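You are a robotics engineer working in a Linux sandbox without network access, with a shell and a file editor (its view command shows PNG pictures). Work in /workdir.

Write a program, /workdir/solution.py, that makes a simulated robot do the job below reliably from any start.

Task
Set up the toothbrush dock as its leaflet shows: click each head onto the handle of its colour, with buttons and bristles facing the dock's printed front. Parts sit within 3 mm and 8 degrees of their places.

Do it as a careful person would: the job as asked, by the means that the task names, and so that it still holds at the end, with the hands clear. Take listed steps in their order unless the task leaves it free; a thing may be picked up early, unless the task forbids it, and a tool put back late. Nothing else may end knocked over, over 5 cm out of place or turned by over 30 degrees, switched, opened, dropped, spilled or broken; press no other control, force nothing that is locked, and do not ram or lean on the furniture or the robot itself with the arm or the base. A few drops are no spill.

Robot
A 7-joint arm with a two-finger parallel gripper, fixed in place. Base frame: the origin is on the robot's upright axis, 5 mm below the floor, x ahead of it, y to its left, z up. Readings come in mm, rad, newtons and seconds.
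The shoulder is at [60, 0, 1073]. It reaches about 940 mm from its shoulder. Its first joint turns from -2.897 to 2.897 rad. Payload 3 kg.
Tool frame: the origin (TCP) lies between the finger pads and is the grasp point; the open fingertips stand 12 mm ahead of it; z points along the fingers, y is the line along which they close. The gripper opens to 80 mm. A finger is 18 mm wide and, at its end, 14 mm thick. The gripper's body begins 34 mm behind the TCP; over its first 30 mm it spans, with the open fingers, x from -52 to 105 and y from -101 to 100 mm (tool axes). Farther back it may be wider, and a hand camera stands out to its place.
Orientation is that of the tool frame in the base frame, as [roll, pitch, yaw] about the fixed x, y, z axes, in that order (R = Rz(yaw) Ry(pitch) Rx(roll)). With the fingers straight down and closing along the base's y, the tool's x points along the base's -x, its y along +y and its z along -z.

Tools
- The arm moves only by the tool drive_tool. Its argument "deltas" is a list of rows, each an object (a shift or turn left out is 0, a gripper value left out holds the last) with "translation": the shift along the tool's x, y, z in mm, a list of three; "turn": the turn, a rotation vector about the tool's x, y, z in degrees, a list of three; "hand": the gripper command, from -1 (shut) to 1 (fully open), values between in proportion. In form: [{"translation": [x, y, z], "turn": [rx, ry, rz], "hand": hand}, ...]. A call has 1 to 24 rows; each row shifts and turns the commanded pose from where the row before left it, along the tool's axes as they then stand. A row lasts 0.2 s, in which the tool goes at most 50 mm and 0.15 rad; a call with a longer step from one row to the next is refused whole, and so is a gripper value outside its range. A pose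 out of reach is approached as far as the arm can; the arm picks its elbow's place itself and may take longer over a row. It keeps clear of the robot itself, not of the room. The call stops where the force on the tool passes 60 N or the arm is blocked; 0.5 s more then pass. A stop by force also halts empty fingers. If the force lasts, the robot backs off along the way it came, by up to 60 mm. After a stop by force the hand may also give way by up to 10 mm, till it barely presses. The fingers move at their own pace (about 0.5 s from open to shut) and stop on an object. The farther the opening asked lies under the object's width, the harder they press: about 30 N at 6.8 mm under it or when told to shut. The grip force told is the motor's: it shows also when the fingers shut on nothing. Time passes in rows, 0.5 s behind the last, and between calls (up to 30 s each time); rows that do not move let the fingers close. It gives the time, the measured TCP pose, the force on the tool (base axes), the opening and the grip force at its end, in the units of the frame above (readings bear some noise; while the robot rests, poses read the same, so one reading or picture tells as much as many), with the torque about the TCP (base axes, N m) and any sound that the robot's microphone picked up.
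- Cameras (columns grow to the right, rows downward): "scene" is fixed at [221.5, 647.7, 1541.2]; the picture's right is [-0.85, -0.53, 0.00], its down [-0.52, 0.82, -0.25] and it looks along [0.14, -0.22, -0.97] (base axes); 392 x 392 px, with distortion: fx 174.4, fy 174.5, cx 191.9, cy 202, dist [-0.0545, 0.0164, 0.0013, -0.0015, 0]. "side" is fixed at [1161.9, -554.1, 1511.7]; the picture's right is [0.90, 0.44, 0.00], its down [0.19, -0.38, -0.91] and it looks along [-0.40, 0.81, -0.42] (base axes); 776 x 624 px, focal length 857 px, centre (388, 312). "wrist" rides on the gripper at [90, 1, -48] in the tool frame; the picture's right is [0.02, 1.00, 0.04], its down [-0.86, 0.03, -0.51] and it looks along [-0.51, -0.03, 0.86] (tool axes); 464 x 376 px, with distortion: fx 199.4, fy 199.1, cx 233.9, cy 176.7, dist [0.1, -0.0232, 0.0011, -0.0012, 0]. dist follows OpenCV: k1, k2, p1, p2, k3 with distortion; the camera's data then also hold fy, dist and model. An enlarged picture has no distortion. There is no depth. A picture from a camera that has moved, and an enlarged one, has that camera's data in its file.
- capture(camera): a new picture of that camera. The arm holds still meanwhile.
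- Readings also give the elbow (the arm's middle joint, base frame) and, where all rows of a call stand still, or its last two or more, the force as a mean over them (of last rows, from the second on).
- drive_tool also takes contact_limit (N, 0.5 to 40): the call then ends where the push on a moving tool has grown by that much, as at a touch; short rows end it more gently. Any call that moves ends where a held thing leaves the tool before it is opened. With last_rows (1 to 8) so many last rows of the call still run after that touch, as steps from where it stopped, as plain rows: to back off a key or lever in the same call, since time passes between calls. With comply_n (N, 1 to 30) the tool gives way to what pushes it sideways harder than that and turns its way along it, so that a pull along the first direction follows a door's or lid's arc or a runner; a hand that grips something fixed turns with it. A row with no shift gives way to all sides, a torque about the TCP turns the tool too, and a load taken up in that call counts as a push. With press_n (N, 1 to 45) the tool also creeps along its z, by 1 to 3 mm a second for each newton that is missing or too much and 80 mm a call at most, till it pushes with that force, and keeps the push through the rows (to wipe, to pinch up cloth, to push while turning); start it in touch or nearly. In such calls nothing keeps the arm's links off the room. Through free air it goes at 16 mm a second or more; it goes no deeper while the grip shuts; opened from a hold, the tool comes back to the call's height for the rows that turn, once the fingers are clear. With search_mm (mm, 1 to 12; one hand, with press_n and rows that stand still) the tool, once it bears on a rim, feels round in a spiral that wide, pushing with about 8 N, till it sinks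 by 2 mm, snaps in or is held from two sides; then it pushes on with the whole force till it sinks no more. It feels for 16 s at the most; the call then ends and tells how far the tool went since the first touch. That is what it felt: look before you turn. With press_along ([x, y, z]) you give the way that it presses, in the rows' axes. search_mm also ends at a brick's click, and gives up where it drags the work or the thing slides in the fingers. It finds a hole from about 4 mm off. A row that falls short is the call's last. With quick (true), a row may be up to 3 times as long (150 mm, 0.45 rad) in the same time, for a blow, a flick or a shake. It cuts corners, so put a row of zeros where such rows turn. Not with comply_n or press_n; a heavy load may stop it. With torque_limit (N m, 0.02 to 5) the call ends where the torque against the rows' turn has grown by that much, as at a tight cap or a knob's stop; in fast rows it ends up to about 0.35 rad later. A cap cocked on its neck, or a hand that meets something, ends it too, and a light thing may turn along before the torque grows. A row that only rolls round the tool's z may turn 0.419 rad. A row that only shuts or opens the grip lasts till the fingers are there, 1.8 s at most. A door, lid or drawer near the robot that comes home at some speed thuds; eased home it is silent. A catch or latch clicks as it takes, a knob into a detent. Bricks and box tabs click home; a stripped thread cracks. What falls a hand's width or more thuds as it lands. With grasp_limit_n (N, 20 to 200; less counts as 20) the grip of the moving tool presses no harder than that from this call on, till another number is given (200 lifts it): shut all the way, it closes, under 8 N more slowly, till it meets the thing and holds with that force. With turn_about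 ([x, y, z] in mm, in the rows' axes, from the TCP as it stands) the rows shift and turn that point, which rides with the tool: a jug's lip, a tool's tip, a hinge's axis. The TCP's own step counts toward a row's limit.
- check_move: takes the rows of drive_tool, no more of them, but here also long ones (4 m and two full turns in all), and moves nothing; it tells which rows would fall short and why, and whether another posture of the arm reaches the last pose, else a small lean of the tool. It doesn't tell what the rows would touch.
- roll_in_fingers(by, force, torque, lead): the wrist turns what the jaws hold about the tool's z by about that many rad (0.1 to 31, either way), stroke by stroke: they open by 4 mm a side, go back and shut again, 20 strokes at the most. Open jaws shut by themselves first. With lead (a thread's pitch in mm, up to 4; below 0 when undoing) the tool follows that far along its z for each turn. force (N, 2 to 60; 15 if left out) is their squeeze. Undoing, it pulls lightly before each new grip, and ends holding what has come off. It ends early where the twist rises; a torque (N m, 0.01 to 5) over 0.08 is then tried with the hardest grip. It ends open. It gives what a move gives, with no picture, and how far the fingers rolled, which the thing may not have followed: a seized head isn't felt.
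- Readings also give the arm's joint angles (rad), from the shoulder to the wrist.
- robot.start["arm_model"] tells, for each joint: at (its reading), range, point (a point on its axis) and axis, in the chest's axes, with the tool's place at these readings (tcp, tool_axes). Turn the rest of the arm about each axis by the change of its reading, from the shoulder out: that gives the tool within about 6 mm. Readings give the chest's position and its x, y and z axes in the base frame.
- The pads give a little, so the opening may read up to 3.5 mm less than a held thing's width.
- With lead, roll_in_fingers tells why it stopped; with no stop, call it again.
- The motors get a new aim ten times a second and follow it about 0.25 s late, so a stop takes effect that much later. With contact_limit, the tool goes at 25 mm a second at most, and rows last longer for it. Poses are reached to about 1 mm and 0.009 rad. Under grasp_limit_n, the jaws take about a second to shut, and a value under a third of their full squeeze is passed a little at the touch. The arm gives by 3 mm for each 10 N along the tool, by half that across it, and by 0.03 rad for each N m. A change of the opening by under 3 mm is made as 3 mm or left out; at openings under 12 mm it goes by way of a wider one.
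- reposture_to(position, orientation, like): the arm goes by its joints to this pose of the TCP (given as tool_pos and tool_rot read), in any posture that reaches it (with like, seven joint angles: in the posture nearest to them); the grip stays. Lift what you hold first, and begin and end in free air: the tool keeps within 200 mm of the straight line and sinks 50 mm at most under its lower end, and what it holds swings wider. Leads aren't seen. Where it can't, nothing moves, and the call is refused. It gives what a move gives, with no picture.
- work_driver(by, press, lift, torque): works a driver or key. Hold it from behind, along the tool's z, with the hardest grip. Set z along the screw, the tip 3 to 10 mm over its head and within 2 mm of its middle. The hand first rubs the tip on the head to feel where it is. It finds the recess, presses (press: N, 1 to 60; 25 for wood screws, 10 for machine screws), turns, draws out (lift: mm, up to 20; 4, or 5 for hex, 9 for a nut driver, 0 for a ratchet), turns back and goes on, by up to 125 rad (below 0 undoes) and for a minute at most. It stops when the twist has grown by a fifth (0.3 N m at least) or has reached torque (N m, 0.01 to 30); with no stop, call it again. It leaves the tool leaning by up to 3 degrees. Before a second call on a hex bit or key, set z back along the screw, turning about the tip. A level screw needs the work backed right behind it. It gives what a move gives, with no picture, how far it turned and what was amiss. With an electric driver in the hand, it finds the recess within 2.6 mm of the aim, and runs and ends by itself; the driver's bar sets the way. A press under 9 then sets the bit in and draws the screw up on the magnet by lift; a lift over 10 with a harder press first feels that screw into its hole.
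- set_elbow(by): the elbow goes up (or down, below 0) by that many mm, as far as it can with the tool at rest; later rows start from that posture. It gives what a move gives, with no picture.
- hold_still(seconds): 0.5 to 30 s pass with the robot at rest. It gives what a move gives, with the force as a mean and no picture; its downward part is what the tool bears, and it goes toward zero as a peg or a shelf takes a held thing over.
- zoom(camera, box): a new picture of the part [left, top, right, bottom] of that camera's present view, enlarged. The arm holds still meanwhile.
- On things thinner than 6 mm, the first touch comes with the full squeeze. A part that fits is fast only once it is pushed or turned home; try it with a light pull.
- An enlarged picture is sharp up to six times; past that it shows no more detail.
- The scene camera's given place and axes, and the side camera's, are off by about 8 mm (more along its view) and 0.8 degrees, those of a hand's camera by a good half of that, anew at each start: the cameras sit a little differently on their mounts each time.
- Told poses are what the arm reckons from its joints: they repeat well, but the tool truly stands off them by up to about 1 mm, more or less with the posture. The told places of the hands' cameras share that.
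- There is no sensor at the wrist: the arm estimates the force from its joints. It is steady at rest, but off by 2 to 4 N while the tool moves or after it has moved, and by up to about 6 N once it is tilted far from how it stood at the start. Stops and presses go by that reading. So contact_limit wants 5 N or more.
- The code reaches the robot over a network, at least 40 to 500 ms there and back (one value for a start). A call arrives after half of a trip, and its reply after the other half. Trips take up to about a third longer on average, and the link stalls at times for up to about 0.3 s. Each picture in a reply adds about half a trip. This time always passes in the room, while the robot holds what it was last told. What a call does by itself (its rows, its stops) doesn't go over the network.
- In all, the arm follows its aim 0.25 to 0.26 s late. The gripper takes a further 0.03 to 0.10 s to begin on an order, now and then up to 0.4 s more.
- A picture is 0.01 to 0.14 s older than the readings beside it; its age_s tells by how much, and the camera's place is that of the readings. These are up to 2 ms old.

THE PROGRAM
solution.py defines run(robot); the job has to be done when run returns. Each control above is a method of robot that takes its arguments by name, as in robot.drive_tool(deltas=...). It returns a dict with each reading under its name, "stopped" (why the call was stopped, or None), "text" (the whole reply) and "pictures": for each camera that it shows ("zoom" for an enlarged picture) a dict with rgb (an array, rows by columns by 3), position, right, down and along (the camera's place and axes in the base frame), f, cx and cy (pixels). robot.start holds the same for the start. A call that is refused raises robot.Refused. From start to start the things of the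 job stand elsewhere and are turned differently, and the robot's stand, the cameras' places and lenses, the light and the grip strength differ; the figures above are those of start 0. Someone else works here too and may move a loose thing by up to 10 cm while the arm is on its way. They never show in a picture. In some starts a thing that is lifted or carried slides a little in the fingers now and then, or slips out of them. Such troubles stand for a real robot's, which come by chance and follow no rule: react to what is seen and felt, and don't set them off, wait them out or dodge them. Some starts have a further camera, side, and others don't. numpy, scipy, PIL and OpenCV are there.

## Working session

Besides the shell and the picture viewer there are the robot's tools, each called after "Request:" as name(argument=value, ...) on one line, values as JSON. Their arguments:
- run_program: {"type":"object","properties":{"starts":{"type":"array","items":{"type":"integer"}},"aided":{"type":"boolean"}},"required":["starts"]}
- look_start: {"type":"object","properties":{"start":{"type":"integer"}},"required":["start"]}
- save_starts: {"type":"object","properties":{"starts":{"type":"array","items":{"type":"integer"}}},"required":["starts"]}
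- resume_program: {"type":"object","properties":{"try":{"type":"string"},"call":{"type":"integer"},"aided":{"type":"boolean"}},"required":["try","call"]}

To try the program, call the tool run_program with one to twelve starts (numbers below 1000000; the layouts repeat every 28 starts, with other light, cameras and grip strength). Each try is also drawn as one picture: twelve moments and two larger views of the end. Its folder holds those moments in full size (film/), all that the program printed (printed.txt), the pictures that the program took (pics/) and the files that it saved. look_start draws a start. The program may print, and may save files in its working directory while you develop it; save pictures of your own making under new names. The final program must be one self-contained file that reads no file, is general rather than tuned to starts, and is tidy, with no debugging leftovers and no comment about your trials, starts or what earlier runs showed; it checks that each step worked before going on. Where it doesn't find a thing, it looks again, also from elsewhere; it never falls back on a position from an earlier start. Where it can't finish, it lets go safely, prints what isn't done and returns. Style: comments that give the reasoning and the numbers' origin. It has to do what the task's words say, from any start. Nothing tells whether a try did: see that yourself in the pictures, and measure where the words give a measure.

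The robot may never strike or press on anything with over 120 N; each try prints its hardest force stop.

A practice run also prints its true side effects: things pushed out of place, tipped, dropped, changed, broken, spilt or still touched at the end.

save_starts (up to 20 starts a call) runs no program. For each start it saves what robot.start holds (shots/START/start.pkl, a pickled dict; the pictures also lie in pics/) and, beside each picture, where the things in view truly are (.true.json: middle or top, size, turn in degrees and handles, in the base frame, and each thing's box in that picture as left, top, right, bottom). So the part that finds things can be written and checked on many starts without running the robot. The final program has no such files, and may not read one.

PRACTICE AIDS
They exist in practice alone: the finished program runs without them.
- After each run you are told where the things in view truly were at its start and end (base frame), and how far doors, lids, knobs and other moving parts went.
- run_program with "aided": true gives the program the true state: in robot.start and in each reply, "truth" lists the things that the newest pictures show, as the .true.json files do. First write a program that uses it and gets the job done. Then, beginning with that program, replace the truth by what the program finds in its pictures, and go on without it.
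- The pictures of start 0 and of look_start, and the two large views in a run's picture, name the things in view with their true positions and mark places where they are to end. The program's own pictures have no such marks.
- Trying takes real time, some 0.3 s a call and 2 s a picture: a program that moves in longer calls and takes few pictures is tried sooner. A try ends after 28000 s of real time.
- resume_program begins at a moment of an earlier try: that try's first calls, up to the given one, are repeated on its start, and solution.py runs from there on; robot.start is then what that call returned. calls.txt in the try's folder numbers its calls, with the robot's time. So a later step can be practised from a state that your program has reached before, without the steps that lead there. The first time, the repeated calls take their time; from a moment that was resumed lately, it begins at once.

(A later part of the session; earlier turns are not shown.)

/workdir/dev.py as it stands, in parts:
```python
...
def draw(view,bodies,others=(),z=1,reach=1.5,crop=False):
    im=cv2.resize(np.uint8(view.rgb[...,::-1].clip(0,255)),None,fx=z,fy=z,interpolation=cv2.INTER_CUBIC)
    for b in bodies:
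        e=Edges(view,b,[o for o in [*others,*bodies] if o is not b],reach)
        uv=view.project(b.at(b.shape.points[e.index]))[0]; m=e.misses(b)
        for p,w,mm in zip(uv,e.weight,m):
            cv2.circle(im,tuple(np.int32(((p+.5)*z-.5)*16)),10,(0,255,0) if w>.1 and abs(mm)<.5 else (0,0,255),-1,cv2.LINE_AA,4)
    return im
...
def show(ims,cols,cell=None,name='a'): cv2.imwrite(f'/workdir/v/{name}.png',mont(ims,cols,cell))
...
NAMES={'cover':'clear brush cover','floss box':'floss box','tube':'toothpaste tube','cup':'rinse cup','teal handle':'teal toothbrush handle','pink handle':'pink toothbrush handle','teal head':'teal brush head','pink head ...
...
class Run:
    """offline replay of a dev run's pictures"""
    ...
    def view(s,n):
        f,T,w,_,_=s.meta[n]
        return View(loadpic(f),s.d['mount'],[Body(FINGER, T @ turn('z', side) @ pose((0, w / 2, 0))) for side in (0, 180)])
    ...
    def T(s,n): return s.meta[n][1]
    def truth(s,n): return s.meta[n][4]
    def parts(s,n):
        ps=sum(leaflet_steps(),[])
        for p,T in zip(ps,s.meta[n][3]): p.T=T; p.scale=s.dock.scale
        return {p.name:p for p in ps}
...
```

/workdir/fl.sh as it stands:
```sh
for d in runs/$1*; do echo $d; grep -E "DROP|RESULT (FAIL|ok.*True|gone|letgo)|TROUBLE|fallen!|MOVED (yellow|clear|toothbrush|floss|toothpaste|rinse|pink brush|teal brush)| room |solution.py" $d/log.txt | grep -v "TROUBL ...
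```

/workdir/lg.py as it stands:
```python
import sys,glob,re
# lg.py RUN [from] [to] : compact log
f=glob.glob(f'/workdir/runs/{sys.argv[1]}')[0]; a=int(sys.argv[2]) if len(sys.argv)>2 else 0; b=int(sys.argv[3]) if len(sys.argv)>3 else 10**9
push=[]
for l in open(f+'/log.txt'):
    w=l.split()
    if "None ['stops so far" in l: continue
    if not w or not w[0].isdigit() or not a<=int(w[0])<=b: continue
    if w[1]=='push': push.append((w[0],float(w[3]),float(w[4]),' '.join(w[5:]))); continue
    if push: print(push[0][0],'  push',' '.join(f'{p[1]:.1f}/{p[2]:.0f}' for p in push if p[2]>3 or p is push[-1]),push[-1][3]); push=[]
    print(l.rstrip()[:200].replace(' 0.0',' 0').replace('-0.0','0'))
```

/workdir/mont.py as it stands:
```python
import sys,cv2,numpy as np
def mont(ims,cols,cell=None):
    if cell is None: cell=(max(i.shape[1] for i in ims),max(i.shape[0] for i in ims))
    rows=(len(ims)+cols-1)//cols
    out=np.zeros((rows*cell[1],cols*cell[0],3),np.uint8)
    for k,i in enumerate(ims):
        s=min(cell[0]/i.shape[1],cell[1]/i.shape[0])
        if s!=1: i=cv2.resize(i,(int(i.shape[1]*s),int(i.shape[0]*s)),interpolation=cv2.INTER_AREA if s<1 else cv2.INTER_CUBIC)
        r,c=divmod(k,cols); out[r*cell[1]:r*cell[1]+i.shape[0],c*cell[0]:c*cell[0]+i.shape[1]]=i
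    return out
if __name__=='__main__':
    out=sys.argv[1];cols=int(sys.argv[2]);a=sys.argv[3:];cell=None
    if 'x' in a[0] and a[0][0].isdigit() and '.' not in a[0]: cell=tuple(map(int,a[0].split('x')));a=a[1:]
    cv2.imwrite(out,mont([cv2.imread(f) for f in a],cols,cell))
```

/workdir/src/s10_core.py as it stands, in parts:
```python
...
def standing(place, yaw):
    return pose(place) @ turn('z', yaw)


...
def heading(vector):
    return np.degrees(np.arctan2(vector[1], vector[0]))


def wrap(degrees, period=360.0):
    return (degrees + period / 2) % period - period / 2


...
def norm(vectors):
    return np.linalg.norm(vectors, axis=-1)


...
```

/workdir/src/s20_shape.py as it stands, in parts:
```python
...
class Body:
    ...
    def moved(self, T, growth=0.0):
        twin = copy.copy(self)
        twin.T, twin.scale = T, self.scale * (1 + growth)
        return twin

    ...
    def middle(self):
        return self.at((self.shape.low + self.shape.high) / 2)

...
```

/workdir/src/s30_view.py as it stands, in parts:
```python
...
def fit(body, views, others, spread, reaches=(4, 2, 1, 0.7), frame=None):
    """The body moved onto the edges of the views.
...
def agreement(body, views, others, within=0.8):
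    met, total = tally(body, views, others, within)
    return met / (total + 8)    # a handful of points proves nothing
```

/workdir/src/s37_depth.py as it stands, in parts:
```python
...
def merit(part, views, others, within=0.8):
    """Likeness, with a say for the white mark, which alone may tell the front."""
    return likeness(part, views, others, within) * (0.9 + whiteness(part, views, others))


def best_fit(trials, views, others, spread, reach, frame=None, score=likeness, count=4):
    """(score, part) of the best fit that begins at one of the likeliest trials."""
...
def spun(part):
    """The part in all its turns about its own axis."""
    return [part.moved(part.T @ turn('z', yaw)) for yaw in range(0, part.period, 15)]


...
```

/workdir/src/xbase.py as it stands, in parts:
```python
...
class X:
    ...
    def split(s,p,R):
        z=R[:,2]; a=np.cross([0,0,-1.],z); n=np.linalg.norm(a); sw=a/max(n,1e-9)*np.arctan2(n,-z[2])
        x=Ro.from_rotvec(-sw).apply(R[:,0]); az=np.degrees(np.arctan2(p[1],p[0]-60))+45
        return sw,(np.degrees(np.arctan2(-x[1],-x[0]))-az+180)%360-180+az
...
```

```bash
cd /workdir && grep -H spot runs/038*/log.txt | cut -c9-; bash fl.sh 038 110 45 | cut -c1-100; python3 lg.py 038_start72 560 630 | grep -v "confirm\|fallen?" | cut -c1-170
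```

```text
_start43/log.txt:3 spot 0.00
_start43/log.txt:5 spot 0.00
_start43/log.txt:8 spot 0.79 0.92
_start45/log.txt:3 spot 0.76 0.77
_start72/log.txt:3 spot 0.81 0.94
_start97/log.txt:3 spot 0.00
_start97/log.txt:5 spot 0.00
_start97/log.txt:7 spot 0.00
_start97/log.txt:10 spot 0.55 0.81
runs/038_start43
81 DROP right head 18 30 [-207.6 -0.9 145.5]
88 MOVED head [427 352 831] 75 88
111 fallen! right head 5 0.93 err 0.3 0.3 0.3 yaw 0 tilt 88/88
111 room left head 22 [90 10 0 0 58.8] [-441 24.8 3.4]
138 room cover 13 [-90 20 0 0 73.8] [-383.6 45 3.4]
164 room tube 37 [0 0 0 0 89.8] [-331.4 94.7 3.3]
191 room floss box 20 [-180 0 13 0 35.9] [-62 -34 20]
254 MOVED head [574 177 871] -10 0
308 room floss box 0 back
338 ok right head True 270
352 DROP left head 27 37 [-171.1 4.1 105.7]
362 MOVED head [580 377 825] 96 90
385 fallen! left head 5 0.92 err 0.4 1 0.1 yaw 2 tilt 90/90
411 MOVED head [569 174 845] -150 91
429 fallen! left head 5 0.96 err -0.2 1.1 0.3 yaw 0 tilt 91/91
466 MOVED head [544 133 825] -115 90
484 fallen! left head 5 0.88 err 0.5 0.8 -0.2 yaw -2 tilt 91/90
518 MOVED head [543 211 871] 165 0
576 ok left head True 238
675 DROP teal head 16 30 [-256.2 -7.6 187]
682 MOVED teal head [400 399 829] 30 91
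716 fallen! teal head 5 0.60 err 181.6 -168.6 72.6 yaw -75 tilt 14/91
738 fallen! teal head 5 0.95 err 0 0.4 0.4 yaw -0 tilt 91/91
738 room cup 15 [-120 -30 0 0 63.8] [-449.6 20.9 3.6]
752 TROUBLE row 4: the held thing left the tool; the commanded pose is now the measured one)
780 room cup 18 [-60 -20 0 0 63.8] [-450.7 23.9 2.9]
808 room floss box 8 [0 -60 13 0 35.9] [-245.7 130.1 2.9]
833 room tube 15 [-180 10 0 0 96.7] [-62 -34 20]
864 room pink head 14 [-180 30 4 -2.9 58.8] [-17.5 -35 20]
894 room cover 42 [-180 10 0 0 73.8] [-112 0 28]
1012 room cover 0 back
1039 room tube 0 back
1067 room pink head 0 back
1099 ok teal head True 437
1113 DROP pink head 44 50 [-0.4 11.8 226.3]
1120 MOVED pink head [702 222 825] -158 91
1154 fallen! pink head 5 0.86 err 0.6 1.1 -0.1 yaw -0 tilt 91/91
1154 TROUBLE there is no free way to move the pink head
1172 FAIL pink head True there is no free way to move the pink head
runs/038_start45
72 DROP right head 14 39 [-271.6 -5.4 146.5]
79 MOVED head [297 558 834] -133 107
103 fallen! right head 5 0.88 err 0.2 0.2 -1.2 yaw 0 tilt 107/107
130 MOVED head [477 521 848] 164 97
149 fallen! right head 5 0.92 err -0.5 0 -1.5 yaw -0 tilt 97/97
183 MOVED head [431 538 876] 6 0
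283 ok right head True 225
297 DROP left head 26 36 [-11.2 18.4 145.3]
305 MOVED head [473 540 848] -33 94
328 fallen! left head 5 0.90 err 0.2 -0.3 -1.1 yaw 0 tilt 94/94
356 MOVED head [473 520 848] 95 92
375 fallen! left head 5 0.88 err 0.3 -0.2 -0.9 yaw -1 tilt 91/92
410 MOVED head [395 591 876] -8 0
467 MOVED dock [504 547 844] -22 0
469 ok left head True 186
567 DROP teal head 38 46 [-102.2 7.4 186.5]
609 ok teal head True 56
623 DROP pink head 31 40 [-35.6 5.6 243.5]
665 ok pink head True 56
runs/038_start72
93 DROP right head 37 42 [88.5 22.2 134.6]
100 MOVED head [662 -190 876] -99 0
129 ok right head True 50
143 DROP left head 33 38 [64.7 23.9 139.1]
150 MOVED head [664 -166 876] -96 0
179 ok left head True 50
276 DROP teal head 25 29 [-59.4 1.3 188.2]
283 MOVED teal head [590 74 823] -155 92
317 fallen! teal head 5 0.89 err -0.2 -0.2 0.1 yaw 1 tilt 92/92
346 MOVED teal head [567 330 826] 84 90
365 fallen! teal head 5 0.96 err 0.6 0.4 0.1 yaw -1 tilt 90/90
391 MOVED teal head [559 337 826] 85 90
412 fallen! teal head 5 0.94 err 0.4 -0.3 0.1 yaw -1 tilt 90/90
515 ok teal head True 253
529 DROP pink head 27 38 [-96 -38.8 228.4]
628 ok pink head True 113
runs/038_start97
79 DROP right head 15 30 [-213.4 23 137.1]
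86 MOVED head [645 379 828] -63 94
109 fallen! right head 5 0.92 err 0.4 0.2 -0.7 yaw -0 tilt 94/94
135 MOVED head [624 159 849] -163 96
154 fallen! right head 5 0.92 err -0.6 0.3 -0.3 yaw -0 tilt 96/96
188 MOVED head [588 190 877] 18 0
248 ok right head True 182
262 DROP left head 42 49 [63.7 25.3 164.6]
270 MOVED head [729 148 885] -54 0
337 ok left head True 89
529 DROP teal head 0 30 [-377.4 47 45.4]
537 MOVED teal head [365 455 834] -46 83
561 fallen! teal head 5 0.91 err -0.2 0.1 0.3 yaw -1 tilt 83/83
663 ok teal head True 146
677 DROP pink head 28 40 [-119.2 15.6 240.1]
752 ok pink head True 89
565  see [0.3 0.1 0.6 0 0 -1.0] 0.84 err 1.1 -0.4 0.9 yaw 26 tilt 0/0
568  see [-0.2 0 0.2 0 0 -1.4] 0.91 err 0.9 -0.2 1.2 yaw 25 tilt 0/0
571  shut 13.80 12.76 37.60
574  held [0.3 0 0 0 -0.4 0] 0.90 err -0.2 -1.1 1.0 yaw 25 tilt 0/0 13.80 38.00
575  base [0 -0.2 0 0.1 0.1 0] 0.85
577  held [-0.3 0 0.1 -0.2 0.2 0] 0.90 err 0.5 -1.2 1.3 yaw 25 tilt 0/0 13.80 38.30
578  base [-0.1 -0.3 0 0 -0.1 0] 0.83
583   push 13.6/4 12.1/7 7.7/4 5.9/7 5.2/11 4.4/14 -0.5/11 -0.6/16 -0.4/21 -0.5/27 -1.2/32 -5.7/30 -0.5/6 -0.8/11 -0.8/17 -0.8/21 -1.1/27 -1.1/30 -1.1/35 -1.2/41 -1.2/46 
628 inspect pink head 2 0.79 0.57 0.99 err 0.6 -0.5 1.5 yaw 1 tilt 0/0
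628 RESULT ok pink head True 113
628 end 1263.94 160.08 173
```

```bash
cd /workdir && python3 lg.py 038_start72 529 565 | cut -c1-150; grep -n "heard" runs/038_start72/log.txt | cut -c1-100; grep " push " runs/038_start72/log.txt | awk '$1>580' | cut -c1-50 | tr '\n' ';'; python3 - <<'E'
exec(open('/workdir/dev.py').read())
r=Run('038_start72')
for n in r.ns:
    if n>520: print(n,[(t['name'][-6:],t['centre'][2],t['yaw'],t['tilt']) for t in r.truth(n) if 'pink' in t['name']],end='; ')
show([draw(r.view(n),[r.parts(n)['pink head']]) for n in (565,568,574,577)],4)
E
```

```text
529 DROP pink head 27 38 [-96.0 -38.8 228.4]
530 !! None ['heard: thud']
532 TROUBLE the held thing left the tool
537 MOVED pink brush head 334.65 [507.0 313.0 852.0] [616.0 -3.0 868.0] -75.00 0 tcp [612.5 -62.1 1072.1]
539 confirm 0.86
539 dock anew 0 0 [648.4 -101.3 816.0]
550 found pink head 3 0.81 err 40.1 -102.5 0.6 yaw -118 tilt 0/0
559 found pink head 5 0.84 err 0.8 -0.3 0.3 yaw 27 tilt 0/0
559 tray 0.70 [589.4 252.9 815.1] []
559 plan pink head 1 3.74 [0.0 10.0 0 -2.9 58.8] [10.0 10.0 142.0] 01
565  see [0.3 0.1 0.6 0 0 -1.0] 0.84 err 1.1 -0.4 0.9 yaw 26 tilt 0/0
168:503 !! None ['heard: snap']
180:530 !! None ['heard: thud']
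583    push 18.92 19.42 1.43 [-0.4 -0.2];584    push 15.92 15.92 1.28 [-0.2 -0.0];585    push 12.92 13.62 3.76 [-0.2 -0.0];586    push 9.92 12.12 7.11 [-0.3 -0.0];587    push 6.92 7.72 3.82 [-0.1 0.3];588    push 3.92 5.92 6.57 [-0.1 -0.0];589    push 0.92 5.22 10.76 [-0.1 0.2];590    push -2.08 4.42 14.50 [0.0 0.2];591    push -5.08 -0.48 10.71 [0.5 -0.2];592    push -8.08 -0.58 15.70 [0.9 -0.3];593    push -11.08 -0.38 21.21 [1.1 -0.4];594    push -14.08 -0.48 27.27 [1.6 -0.6];595    push -17.08 -1.18 31.98 [2.0 -0.3];596    push -20.08 -5.68 29.57 [2.3 -0.9];607    push 18.92 18.95 -0.22 [0.0 -0.4];608    push 15.92 15.85 1.40 [0.0 -0.7];609    push 12.92 12.85 0.89 [0.0 -0.7];610    push 9.92 9.95 0.36 [0.0 -0.5];611    push 6.92 6.85 1.15 [0.0 -0.4];612    push 3.92 3.95 -0.62 [-0.1 -0.5];613    push 0.92 0.65 0.02 [-0.1 -0.3];614    push -2.08 -0.45 5.54 [0.1 -0.4];615    push -5.08 -0.75 10.89 [0.9 -0.4];616    push -8.08 -0.85 16.63 [0.7 -0.6];617    push -11.08 -0.75 21.28 [1.6 -0.4];618    push -14.08 -1.05 27.06 [2.4 -0.2];619    push -17.08 -1.15 30.04 [2.1 -0.3];620    push -20.08 -1.15 35.49 [2.4 -0.7];621    push -23.08 -1.25 40.79 [3.0 -1.1];622    push -26.08 -1.25 46.13 [3.8 -0.9];523 [('handle', 906.0, -95.0, 0), ('h head', 852.0, -9.0, 0)]; 537 [('handle', 906.0, -95.0, 0), ('h head', 868.0, -75.0, 0)]; 539 [('handle', 906.0, -95.0, 0), ('h head', 868.0, -75.0, 0)]; 542 [('handle', 906.0, -95.0, 0), ('h head', 868.0, -75.0, 0)]; 544 [('handle', 906.0, -95.0, 0), ('h head', 868.0, -75.0, 0)]; 546 [('handle', 906.0, -95.0, 0), ('h head', 868.0, -75.0, 0)]; 548 [('handle', 906.0, -95.0, 0), ('h head', 868.0, -75.0, 0)]; 550 [('handle', 906.0, -95.0, 0), ('h head', 868.0, -75.0, 0)]; 552 [('handle', 906.0, -95.0, 0), ('h head', 868.0, -75.0, 0)]; 555 [('handle',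 906.0, -95.0, 0), ('h head', 868.0, -75.0, 0)]; 557 [('handle', 906.0, -95.0, 0), ('h head', 868.0, -75.0, 0)]; 559 [('handle', 906.0, -95.0, 0), ('h head', 868.0, -75.0, 0)]; 564 [('handle', 906.0, -95.0, 0), ('h head', 868.0, -75.0, 0)]; 565 [('handle', 906.0, -95.0, 0), ('h head', 868.0, -75.0, 0)]; 568 [('handle', 906.0, -95.0, 0), ('h head', 868.0, -75.0, 0)]; 574 [('handle', 906.0, -95.0, 0), ('h head', 1035.0, -121.0, 0)]; 575 [('handle', 906.0, -95.0, 0), ('h head', 1035.0, -121.0, 0)]; 577 [('handle', 906.0, -95.0, 0), ('h head', 1017.0, -121.0, 0)]; 578 [('handle', 906.0, -95.0, 0), ('h head', 1017.0, -121.0, 0)]; 626 [('handle', 906.0, -73.0, 0), ('h head', 989.0, -96.0, 0)]; 628 [('handle', 906.0, -73.0, 0), ('h head', 989.0, -96.0, 0)]; 
```

View /workdir/v/a.png

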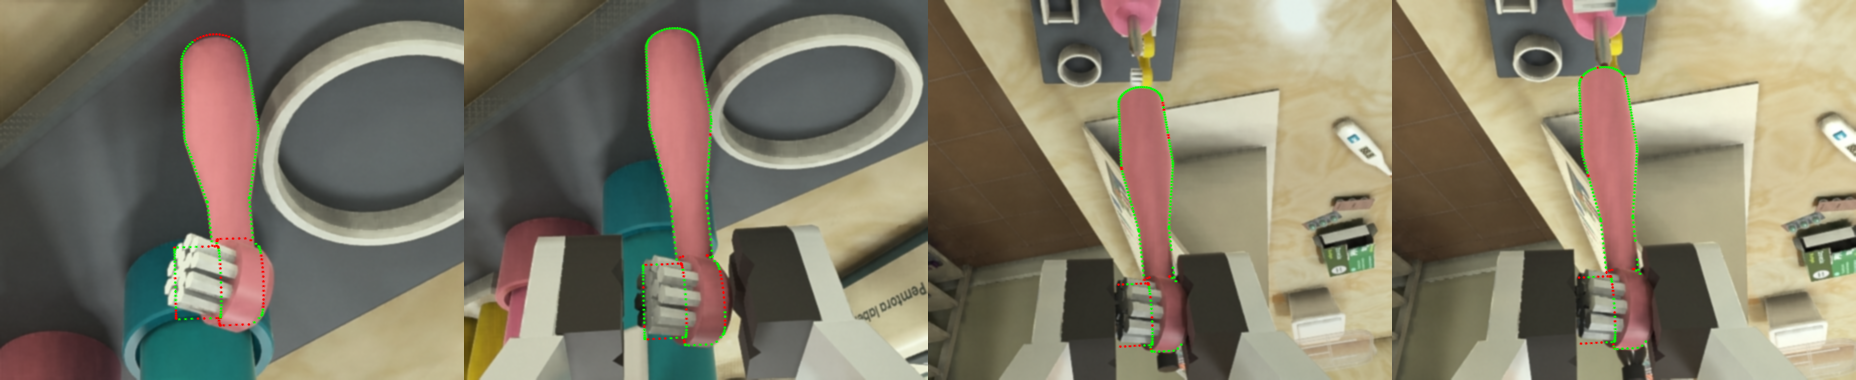

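```bash
cd /workdir && cat > t10.py <<'E'
exec(open('dev.py').read())
import re,collections
note=lambda *a:0
R=collections.defaultdict(list); G=collections.defaultdict(list)
rng=np.random.default_rng(0)
for d in sorted(glob.glob('runs/03[1235678]_*')):
    try: r=Run(d[5:])
    except Exception: continue
    part=None
    for l in open(r.dir+'/log.txt'):
        m=re.match(r'(\d+) (plan|room) ([a-z ]+) \d',l)
        if m: part=m[3]
        if ' see ' in l and part and 'head' in part and l.strip().endswith('tilt 0/0'):
            n=int(l.split()[0]); P=r.parts(n); p=P[part]; part=None; v=[r.view(n)]
            others=[b for b in P.values() if b.T is not None and b is not p]
            t=min([t for t in r.truth(n) if t['name']==NAMES.get(p.name,'yellow brush head')],key=lambda t:norm(t['centre']-p.middle()))
            e=lambda f:wrap(heading(f.T[:3,0])-t['yaw'])
            for kind,q in (('as is',p),('off',p.moved(standing(p.T[:3,3],t['yaw']+rng.choice([-1,1])*rng.uniform(14,50))))):
                f=fit(q,v,others,(3,3,2,0,0,.1,0),(5,3,1.5,.7))
                g=best_fit(spun(f),v,others,(1,1,1,0,0,.4,0),2)[1]
                R[kind].append((e(f),e(g),merit(g,v,others)-merit(f,v,others),merit(g,v,others,.4)-merit(f,v,others,.4),agreement(g,v,others,.4)-agreement(f,v,others,.4)))
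for k,v in R.items():
    v=np.array(v); print(k,len(v),'fit',np.percentile(abs(v[:,0]),[50,90,100]).round(1),'spun',np.percentile(abs(v[:,1]),[50,90,97,100]).round(1))
    bad=abs(v[:,1])>8; print(' spun bad',v[bad].round(2).tolist())
    need=(abs(v[:,0])>10)&~bad; print(' needed',need.sum(),np.percentile(v[need,2:],[0,10,50],axis=0).round(2).tolist())
E
time python3 t10.py
```

```text
as is 147 fit [ 1.5  3.6 26.4] spun [ 2.6  5.1  6.8 10.7]
 spun bad [[0.35, 8.4, 0.03, -0.07, -0.08], [2.16, 9.66, 0.04, -0.03, -0.04], [1.13, 10.73, 0.01, -0.12, -0.12]]
 needed 1 [[0.16, 0.17, 0.1], [0.16, 0.17, 0.1], [0.16, 0.17, 0.1]]
off 147 fit [33.7 47.5 50. ] spun [2.6 5.3 7.2 9.9]
 spun bad [[23.15, 9.91, 0.2, 0.19, 0.14], [-22.03, 8.16, 0.26, 0.24, 0.17]]
 needed 145 [[0.03, 0.05, 0.05], [0.17, 0.23, 0.15], [0.29, 0.33, 0.22]]
real	0m58.733s
user	0m58.380s
sys	0m0.134s
```

```bash
cd /workdir && wc -l src/* && cat build.sh && cat ed.py && cat src/s70_job.py
```

```text
    95 src/s10_core.py
   117 src/s20_shape.py
    84 src/s25_models.py
   212 src/s30_view.py
    66 src/s35_find.py
   256 src/s37_depth.py
   194 src/s40_arm.py
    48 src/s45_eye.py
   147 src/s50_plan.py
   148 src/s55_parts.py
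   300 src/s60_scene.py
   429 src/s70_job.py
    19 src/x1.py
    31 src/x2.py
    65 src/x3.py
    30 src/x4.py
     9 src/x5.py
    33 src/xbase.py
    46 src/xdebug.py
    47 src/xfault.py
    15 src/xresume.py
  2391 total
#!/bin/bash
# ./build.sh dev | final
cd /workdir
if [ "$1" = final ]; then cat src/s[0-9]*.py | grep -v '#D$' > solution.py; else cat src/s[0-9]*.py src/xdebug.py $2 > solution.py; fi
python3 -c "import runpy; runpy.run_path('solution.py')" && wc -l solution.py
def sub(f,*pairs):
    p='/workdir/src/'+f; s=open(p).read()
    for a,b in zip(pairs[::2],pairs[1::2]):
        if isinstance(a,tuple): a=s[s.index(a[0]):(s.index(a[1],s.index(a[0])) if a[1] else None)]
        assert s.count(a)==1,(f,a,s.count(a)); s=s.replace(a,b)
    open(p,'w').write(s)
# ----------------------------------------------------------------------------
# The job
# ----------------------------------------------------------------------------

class Job:
    def __init__(self, robot):
        self.steps = leaflet_steps()
        self.parts = sum(self.steps, [])
        self.arm = Arm(robot)
        self.scene = Scene(self.arm, self.parts)
        self.eye = self.scene.eye
        self.expected = None    # the hand's pose in the held part's frame, as far as it is known without looking
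        self.slides = [0]       # by how many mm the part may have slid from there
        self.misses = []    # hand poses at which taking a part failed

    def do(self):
        """Works until all is seen in place. A job without mishap takes about 20 moves and checks."""
        troubles, unsure = [], True
        for _ in range(80):
            try:
                if unsure:
                    self.take_stock()
                unsure = False
                if self.work():
                    return
            except Trouble as trouble:
                note('TROUBLE', trouble)  #D
                troubles, unsure = [*troubles, str(trouble)], True
                self.back_off()
                if troubles.count(str(trouble)) > 3 or len(troubles) > 12:
                    raise
        raise Trouble('the parts do not stay in their places')

    def take_stock(self):
        if self.scene.measured:
            self.scene.follow_dock()
        else:
            self.scene.measure()
        if not self.arm.held:
            self.scene.seek()

    def work(self):
        """Makes the next move or check. Tells whether the job is done."""
        if self.arm.held:
            self.put(self.plan([self.arm.held])[2])
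            return False
        fallen = [part for part in self.scene.bodies() if lean(part.T) > 25]
        for step in [fallen, *self.steps]:
            todo = [part for part in step if not self.scene.sits(part)]
            if todo:
                part, grip, place = self.plan(todo)
                self.take(part, grip)
                self.put(place)
                return False
            if not all(part.checked for part in step):
                self.clear_dock()
                for part in step:    # the fingers may have brushed one that was checked before
                    part.checked = False
                self.scene.inspect(step)
                return False
        # The spare heads are under the cover, and the last step has just been checked.
        return all(self.scene.inspect(step) for step in self.steps[1:-1])

    def clear_dock(self):
        """Takes what was only parked on the dock back to the tray, before later steps hem it in."""
        scene = self.scene
        for part in scene.docked():
            if scene.off_seat(part)[0] > 10 and scene.is_loose(part):
                taking = self.takes(part)
                rests = self.rests(part, scene.spots(part)[len(part.rests):], taking)
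                _, grip, rest = scene.room(part).best_move(taking[:12], rests, part.rise)
                if grip:
                    note('room', part.name, 0, 'back')  #D
                    self.take(part, grip)
                    self.put(rest)

    def back_off(self):
        arm = self.arm
        if arm.held:
            arm.jaws(0)    # the fingers may still be closing on nothing
            if arm.width < 2:
                self.scene.lose(arm.held)
                arm.forget_part()
        if self.scene.dock:
            arm.drive(straight(arm.aim, self.scene.room().drawn_in(shifted(arm.aim, UP * 2 * HOVER)), 10))

    def plan(self, parts):
        """(part, grip, place) for the first of these parts that has a free move."""
        for part in parts:
            if part.set_aside > min(other.set_aside for other in parts):    # it would be in the way again
                continue
            if part.T is None:
                raise Trouble(f'the {part.name} was not found')
            if part.clicked:    # pulling at it would draw its handle out of the dock
                raise Trouble(f'the {part.name} is clicked on, but does not sit true')
            cost, grip, place = self.next_move(part)
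            note('plan', part.name, 1, cost, grip and gripinfo(grip), grip and self.scene.dock.own(place[:3, 3]), grip and lean(place))  #D
            if grip:
                return part, grip, place
        if self.arm.held:
            return self.arm.held, self.arm.grip, self.nearest_rest()
        return self.make_room(min(parts, key=lambda part: part.set_aside))

    def goals(self, part):
        return [self.scene.place(part.seat, yaw) for yaw in range(0, 360, part.period)]

    def hinders(self, body, T, opening):
        return Room(self.arm, -np.inf, [body], NOTHING).risk(T, opening) == np.inf

    def ways(self, room, grips, places, loose):
        """(cost, hand pose, opening, the loose parts in the way) of these grips, best first."""
        ways = []
        for place in places:
            for cost, grip in room.options(grips, [place]):
                parts = [part for part in loose if self.hinders(part, place @ grip.approach, grip.opening)]
                cost += sum(5 + 5 * (part.set_aside + self.scene.sits(part)) for part in parts) + 10 * (not grip.rights)
                ways.append((cost, place @ grip.approach, grip.opening, parts))
        return sorted(ways, key=lambda way: way[0])

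    def make_room(self, blocked):
        """(part, grip, rest) of a move that frees the hand's way to a part, or to that part's seat."""
        scene = self.scene
        loose = [part for part in scene.bodies(blocked, scene.dock) if scene.is_loose(part) and part.set_aside < 3]
        bare = scene.room(blocked, *loose)
        to_part = self.ways(bare, blocked.all_grips(bare.cloud), [blocked.T], loose)
        to_seat = self.ways(bare, blocked.grips, self.goals(blocked), loose)
        ways = (to_seat if all(parts for *_, parts in to_seat) else []) + to_part
        for part in dict.fromkeys(part for *_, parts in ways for part in parts):
            taking = self.takes(part)
            on_dock, on_tray = np.split(scene.spots(part, 8), [len(part.rests)])
            for spot in (*on_tray, *on_dock[::-1]):    # the rests on the dock may be needed yet
                # Beyond the hand's widest part, and not just where it already is.
                if (norm((spot - blocked.middle())[:2]) > 130 and norm((spot - part.middle())[:2]) > 25
                        and not any(self.hinders(part.moved(pose(spot)), *way[1:3]) for way in to_seat[:1])):
                    _, grip, rest = scene.room(part).best_move(taking[:12], self.rests(part, [spot], taking), part.rise)
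                    if grip:
                        note('room', part.name, len(taking), gripinfo(grip), scene.dock.own(spot))  #D
                        part.set_aside += 1
                        return part, grip, rest
        raise Trouble(f'there is no free way to move the {blocked.name}')

    def nearest_rest(self):
        """The flat spot at which the held part is stood most easily, or else laid with the fingers down."""
        part, grip = self.arm.held, self.arm.grip
        grip.rough = True
        laid = part.on_origin(hand_pose((0, 0, 0), 0) @ inverse(grip.T)).T
        laid = shifted(laid, UP * max(4 - lowest(fingers(grip.opening), laid @ grip.T).min(), 0))
        for attitude in (np.eye(4), laid):
            rests = self.rests(part, self.scene.spots(part, 8), [(0, grip)], attitude)
            _, found, rest = self.scene.room(part).best_move([(0, grip)], rests)
            if found:
                return rest
        raise Trouble(f'there is no free place to set the {part.name} down')

    def next_move(self, part):
        """(cost, grip, place) of the part's next move, if possible straight to its seat.

        A part that stands turned the wrong way, or lies, may have no grip that will do at both ends.
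        It is then stood at a rest, turned as suits, and taken anew. If it lies so that it cannot
        even be stood up, it is first laid down elsewhere."""
        scene, room = self.scene, self.scene.room(part)
        taking = [(0, self.arm.grip)] if self.arm.held else self.takes(part)
        goals = self.goals(part)
        move = room.best_move([option for option in taking if not option[1].rough], goals, part.rise)
        if taking and move[0] > taking[0][0] + REGRIP + 3:    # else no regrip can be cheaper
            righting = [option for option in taking if option[1].rights]
            giving = room.options(part.grips, goals, part.rise)
            for spots in np.split(scene.spots(part), [len(part.rests)]):    # the dock before the tray
                move = room.regrip(righting, giving, self.rests(part, spots, righting), move)
                if move[1]:
                    return move
            if lean(part.T) > 80:
                return self.lay_elsewhere(part, taking)
        return move

    def lay_elsewhere(self, part, taking):
        """(cost, grip, place) of a move after which a lying part can be stood up.

        It is held as nearly level as the hand allows, and sinks the rest when it is let go."""
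        room, spots = self.scene.room(part), self.scene.spots(part)
        rests, ways = self.rests(part, spots, taking), []
        for (cost, grip), tip in itertools.product(taking[:20:1 + min(len(taking) // 6, 3)], (0, -25, 25, -50, 50)):
            T = part.T @ grip.approach @ turn('y', tip) @ inverse(grip.T)
            if abs(lean(T) - 90) < min(abs(lean(part.T) - 90) + 5, 55):
                ways.append((cost + abs(lean(T) - 90) / 8, grip, T))
        for cost, grip, T in sorted(ways, key=lambda way: way[0]):
            held, level = (part.on_origin(turn('y', sink) @ turn('z', -heading(T[:3, 2])) @ T)
                           for sink in (0, 90 - lean(T)))
            giving = [(other.cost, dataclasses.replace(other, T=inverse(held.T) @ level.T @ other.approach))
                      for other in sorted(level.rough_grips(NOTHING, [0]), key=lambda other: other.cost)
                      if other.rights and room.best_move([(0, other)], rests[::2])[1]]
            move = room.regrip([(cost, grip)], giving, self.rests(part, spots, taking, held.T))
            if move[1]:
                return move
        return NO_MOVE

    def takes(self, part):
        """(cost, grip) of the grips that are free now, best first. One like a failed one costs more."""
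        def doubt(T):
            return sum(4 for miss in self.misses if shift_of(miss, T, 25) < 10)

        room = self.scene.room(part)
        options = [(cost + doubt(part.T @ grip.approach), grip)
                   for cost, grip in room.options(part.all_grips(room.cloud), [part.T])]
        return sorted(options, key=lambda option: option[0])

    def rests(self, part, spots, taking, attitude=np.eye(4)):
        """The free poses of a part at these spots. Its seat is no rest for a rough grip."""
        room, rough = self.scene.room(part), any(grip.rough for _, grip in taking)
        rests = []
        for spot in spots:
            poses = [standing(spot, heading(self.scene.dock.T[:3, 0]) + yaw) @ attitude for yaw in range(0, 360, 15)]
            if not self.is_seat(part, spot):
                things = room.plan_view(spot[2])
                rests += [T for T in poses if things.query(part.moved(T).cloud()[:, :2])[0].min() > 3.5]
            elif not rough:
                rests += poses
        return rests

    def is_seat(self, part, spot):
        return norm(self.scene.dock.own(spot) - part.seat) < 1

    def hover(self, T, height):
        if not self.scene.travel(shifted(T, UP * height)):
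            raise Trouble('a place was out of reach')

    def take(self, part, grip):
        arm, scene = self.arm, self.scene
        arm.jaws(grip.opening)
        self.hover(part.T @ grip.approach, HOVER)
        near = [other for other in scene.bodies(part, scene.dock)
                if norm(other.middle() - part.middle()) < 220 and other.last is None]
        scene.review([self.eye.view()], near)
        if any(other.T is None for other in near):
            raise Trouble(f'something near the {part.name} has been moved')
        try:
            self.close_in(part, grip)
        except Trouble:
            self.misses.append(part.T @ grip.approach)
            scene.lose(part)
            arm.jaws(grip.opening)
            raise
        arm.held, arm.grip = part, dataclasses.replace(grip, width=arm.width)
        self.expected = grip.T @ pose((inverse(part.T @ grip.approach) @ arm.T)[:3, 3])
        self.slides = part.slides(self.expected, 0)
        arm.hold(self.expected)
        part.checked = False
        arm.go(shifted(arm.aim, UP * HOVER), step=8, contact_limit=25)

    def close_in(self, part, grip):
        """Looks from above, and again with the fingers beside the part, before they shut."""
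        arm, others, views = self.arm, self.scene.bodies(part), []
        tipping = 0.05 if lean(part.T) > 4 else 0
        for _ in range(2):
            views.append(self.eye.view(part.corners(), 8))
            found = fit(part, views, others, (3, 3, 2, tipping, tipping, 0.1, 0), (5, 3, 1.5, 0.7))
            note(' see', deg(inverse(part.T) @ found.T), agreement(found, views[-1:], others), err(found))  #D
            if agreement(found, views, others) < SEEN - 0.1:
                raise Trouble(f'the {part.name} is no longer where it was')
            part.T = found.T
            self.scene.ground(part)
            arm.ease(part.T @ grip.approach, 2, contact_limit=12)
        # Pinched hard by the very tips, a light part can shoot out.
        arm.jaws(0, grasp_limit_n=min(part.squeeze, 30) if grip.rough else part.squeeze)
        note(' shut', arm.width, grip.width, arm.reply['finger_force'])  #D
        # The pads give by up to 3.5 mm. The tube's edges give too, and the cup is not quite round.
        if not max(grip.width - max(5.5, grip.width / 4), 2) < arm.width < grip.width + max(3, grip.width / 8):
            raise Trouble(f'the fingers did not close on the {part.name}')

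    def feel_slide(self):
        """Reads from the fingers' opening whether the held part has slid down, and how far."""
        arm, part, grip = self.arm, self.arm.held, self.arm.grip
        if arm.width < 2:
            raise Trouble(f'the {part.name} slipped out of the fingers')
        if grip.width - arm.width > 0.35:    # the reading wavers by 0.3 mm
            slides = part.slides(self.expected, grip.width - arm.width)
            self.expected, self.slides = shifted(self.expected, UP * slides[0]), slides - slides[0]
            grip.width = arm.width
        arm.hold(self.expected)

    def in_hand(self, place):
        """Measures how the held part sits in the fingers. Gives the view, which also shows the place."""
        arm, part, grip = self.arm, self.arm.held, self.arm.grip
        self.feel_slide()
        view = self.eye.view([*part.corners(), place[:3, 3]], 8)
        found = find_held(part, view, self.scene.bodies(part), arm.T, self.slides, part.slim or grip.rough)
        note(' held', deg(inverse(part.T) @ found.T), agreement(found, [view], self.scene.bodies(part)), err(found), arm.width, arm.reply['finger_force'])  #D
        if agreement(found, [view], self.scene.bodies(part)) > SEEN - 0.15:
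            arm.hold(inverse(found.T) @ arm.T)
        return view

    def sighted(self, place):
        """The place as it is seen beside the held part, so that the camera's errors cancel."""
        scene, part = self.scene, self.arm.held
        views = [self.in_hand(place)]
        if not scene.on_dock(part):
            return place
        views.append(self.eye.round_about(place[:3, 3], 130))
        if part.base and self.is_seat(part, place[:3, 3]):
            base, spread = part.base, (1.5, 1.5, 0.4, 0.02, 0.02, 0, 0)
        else:
            base, spread = scene.dock, (2, 2, 0.4, 0, 0, 0.003, 0)
        found = fit(base, views, scene.bodies(base), spread, (3, 2, 1, 0.6))
        note(' base', deg(inverse(base.T) @ found.T), agreement(found, views, scene.bodies(base)))  #D
        if agreement(found, views, scene.bodies(base)) < SEEN - 0.1:
            if self.arm.grip.rough:    # so slanted, the camera may well look past the dock
                return place
            raise Trouble(f'the place for the {part.name} is not seen where it was')
        if base is part.base:
            return pose(found.at(UP * base.shape.high[2]) - UP * part.depth * part.scale, place[:3, :3])
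        return found.T @ inverse(base.T) @ place

    def put(self, place):
        """Carries the held part to a place, lowers it till it bears, and lets go."""
        arm, part, grip = self.arm, self.arm.held, self.arm.grip
        seat = self.is_seat(part, place[:3, 3])
        depth, rise = (part.depth * part.scale, part.rise) if seat else (0, HOVER)
        self.feel_slide()
        self.hover(place @ grip.T, rise)
        # If it lands on the rim twice, the aim is varied along the camera's line of sight.
        for aside in (0, 0, 1.3, -1.3):
            left = self.lower(place, depth, aside * np.cross(arm.T[:3, 1], UP))
            if left < (depth - 4 if part.base else depth / 2) or (not seat and left < 5):
                break
            arm.go(shifted(arm.aim, UP * (rise - depth)), step=10)
        else:
            grip.rough = True
            if not part.paint and part.last is not None and left > 50:    # the cover's closed end has met the heads
                grip.approach = self.expected = part.upending() @ grip.T
                arm.hold(self.expected)
            raise Trouble(f'the {part.name} does not go into its place')
        self.release(place)
        part.seatings += seat
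        if seat and (not part.clicked if part.base else part.push > TOUCH and abs(left) > 2):
            self.press(part)
        if lean(place) > 45 or (grip.rough and part.period == 360):    # it may have rolled, free or in the fingers
            self.scene.lose(part)
            self.scene.seek()

    def release(self, place):
        """Lets go and rises past the part's top. Bristles can catch on a pad, which would then lift the
        part again; where there is room, a short wipe downward and a wide opening free them."""
        arm, room, part, opening = self.arm, self.scene.room(), self.arm.held, self.arm.grip.opening
        arm.jaws(opening)
        part.T = place
        arm.forget_part()
        rise = max(part.cloud()[:, 2].max() + 5 - lowest(fingers(opening), arm.aim).min(), HOVER)
        low, high = shifted(arm.aim, -2.5 * UP), shifted(arm.aim, rise * UP)
        if room.clearance(low, opening) > 3:
            arm.go(low, step=2)
        for wider in (opening + 16, opening + 8):
            if wider < 52 and all(room.clearance(T, wider) > 4 for T in [low, *straight(low, high, 15)]):
                arm.jaws(wider)
                break
        arm.go(high, step=10, contact_limit=15)

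    def lower(self, place, depth, aside):
        """One try at lowering the held part. Gives the mm that it then still lacks."""
        arm, part, grip = self.arm, self.arm.held, self.arm.grip
        if lean(place) < 45:    # laid down, it may as well lie as the fingers happen to hold it
            self.sighted(place)
        T = place @ grip.T
        if self.scene.room(part).clearance(T, arm.width) < -1 or arm.spare(T) < -5:
            raise Trouble(f'the {part.name} has slid so far that the hand would not be free')
        if arm.drive(straight(arm.aim, shifted(T, UP * (depth + 6)), 10), contact_limit=12):
            T = shifted(self.sighted(place), aside) @ grip.T if lean(place) < 45 else T
            self.push_home(part, T, depth)
        if arm.width < 2:
            raise Trouble(f'the {part.name} slipped out of the fingers')
        left = (arm.T - T)[2, 3]
        if left > max(0.8 * depth, 3):    # it stands on the rim, which tells how low it truly hangs
            self.expected[2, 3], self.slides = grip.T[2, 3] + min(left - depth, 10), [0]
        return left

    def push_home(self, part, T, depth):
        """Lowers the hand from just over the seat's rim toward T, until the part bears.

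        The arm gives like a spring, so each 3 mm of aim past a touch add about 5 N."""
        arm = self.arm
        arm.ease(shifted(T, UP * (depth + 2)))
        unloaded = arm.force
        deepest = -39
        if not depth:    # bare fingertips would meet a flat top far too hard
            ground = part.moved(T @ inverse(arm.grip.T)).cloud()[:, 2].min()
            deepest = max(ground + 1.5 - lowest(fingers(arm.grip.opening), T).min(), -18)
        for height in [*np.arange(depth - 3, deepest, -3.0), deepest]:
            arm.drive([shifted(T, UP * height)] * 3)
            # A seat guides the part from the side; on the flat, a push from any side is enough.
            left, force = (arm.T - T)[2, 3], (arm.force - unloaded)[2] if depth else norm(arm.force - unloaded)
            note('   push', height, left, force, (arm.T - T)[:2, 3])  #D
            part.clicked |= bool(part.base and depth) and arm.heard('snap', 'click')
            if left > 0.8 * depth or not depth:    # on a rim or on the flat, more force would only do harm
                enough = 9
            else:
                home = part.clicked if part.base else left < 2
                enough = part.push / 2 if home else part.push
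            if (force > enough and abs(left - height) > 2) or left < (-4 if depth else -12) or arm.reply['stopped']:
                break
        arm.go(shifted(T, UP * left), step=4)

    def press(self, part):
        """Presses a part home with the shut fingertips, where the grip alone could not."""
        arm = self.arm
        arm.jaws(0)
        T = pose(part.at(UP * part.shape.high[2]), arm.T[:3, :3]) @ pose(-12 * UP)
        self.push_home(part, T, part.depth * part.scale)
        arm.go(shifted(arm.aim, UP * HOVER), step=10)

    def let_go(self):
        if self.arm.held:
            self.put(self.nearest_rest())

    def report(self):
        for part in self.parts:
            if not part.checked:
                print(f'Not done: the {part.name} has not been seen in its place.')
            elif part.base and not part.clicked:
                print(f'Not done: the {part.name} was not heard to click.')


def run(robot):
    job = Job(robot)
    DEBUG['job'] = job  #D
    for action in (job.do, job.let_go):
        try:
            action()
        except Exception as trouble:    # whatever it is, a held part still has to be set down
            print(f'Stopped: {trouble}.')
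    job.report()
```

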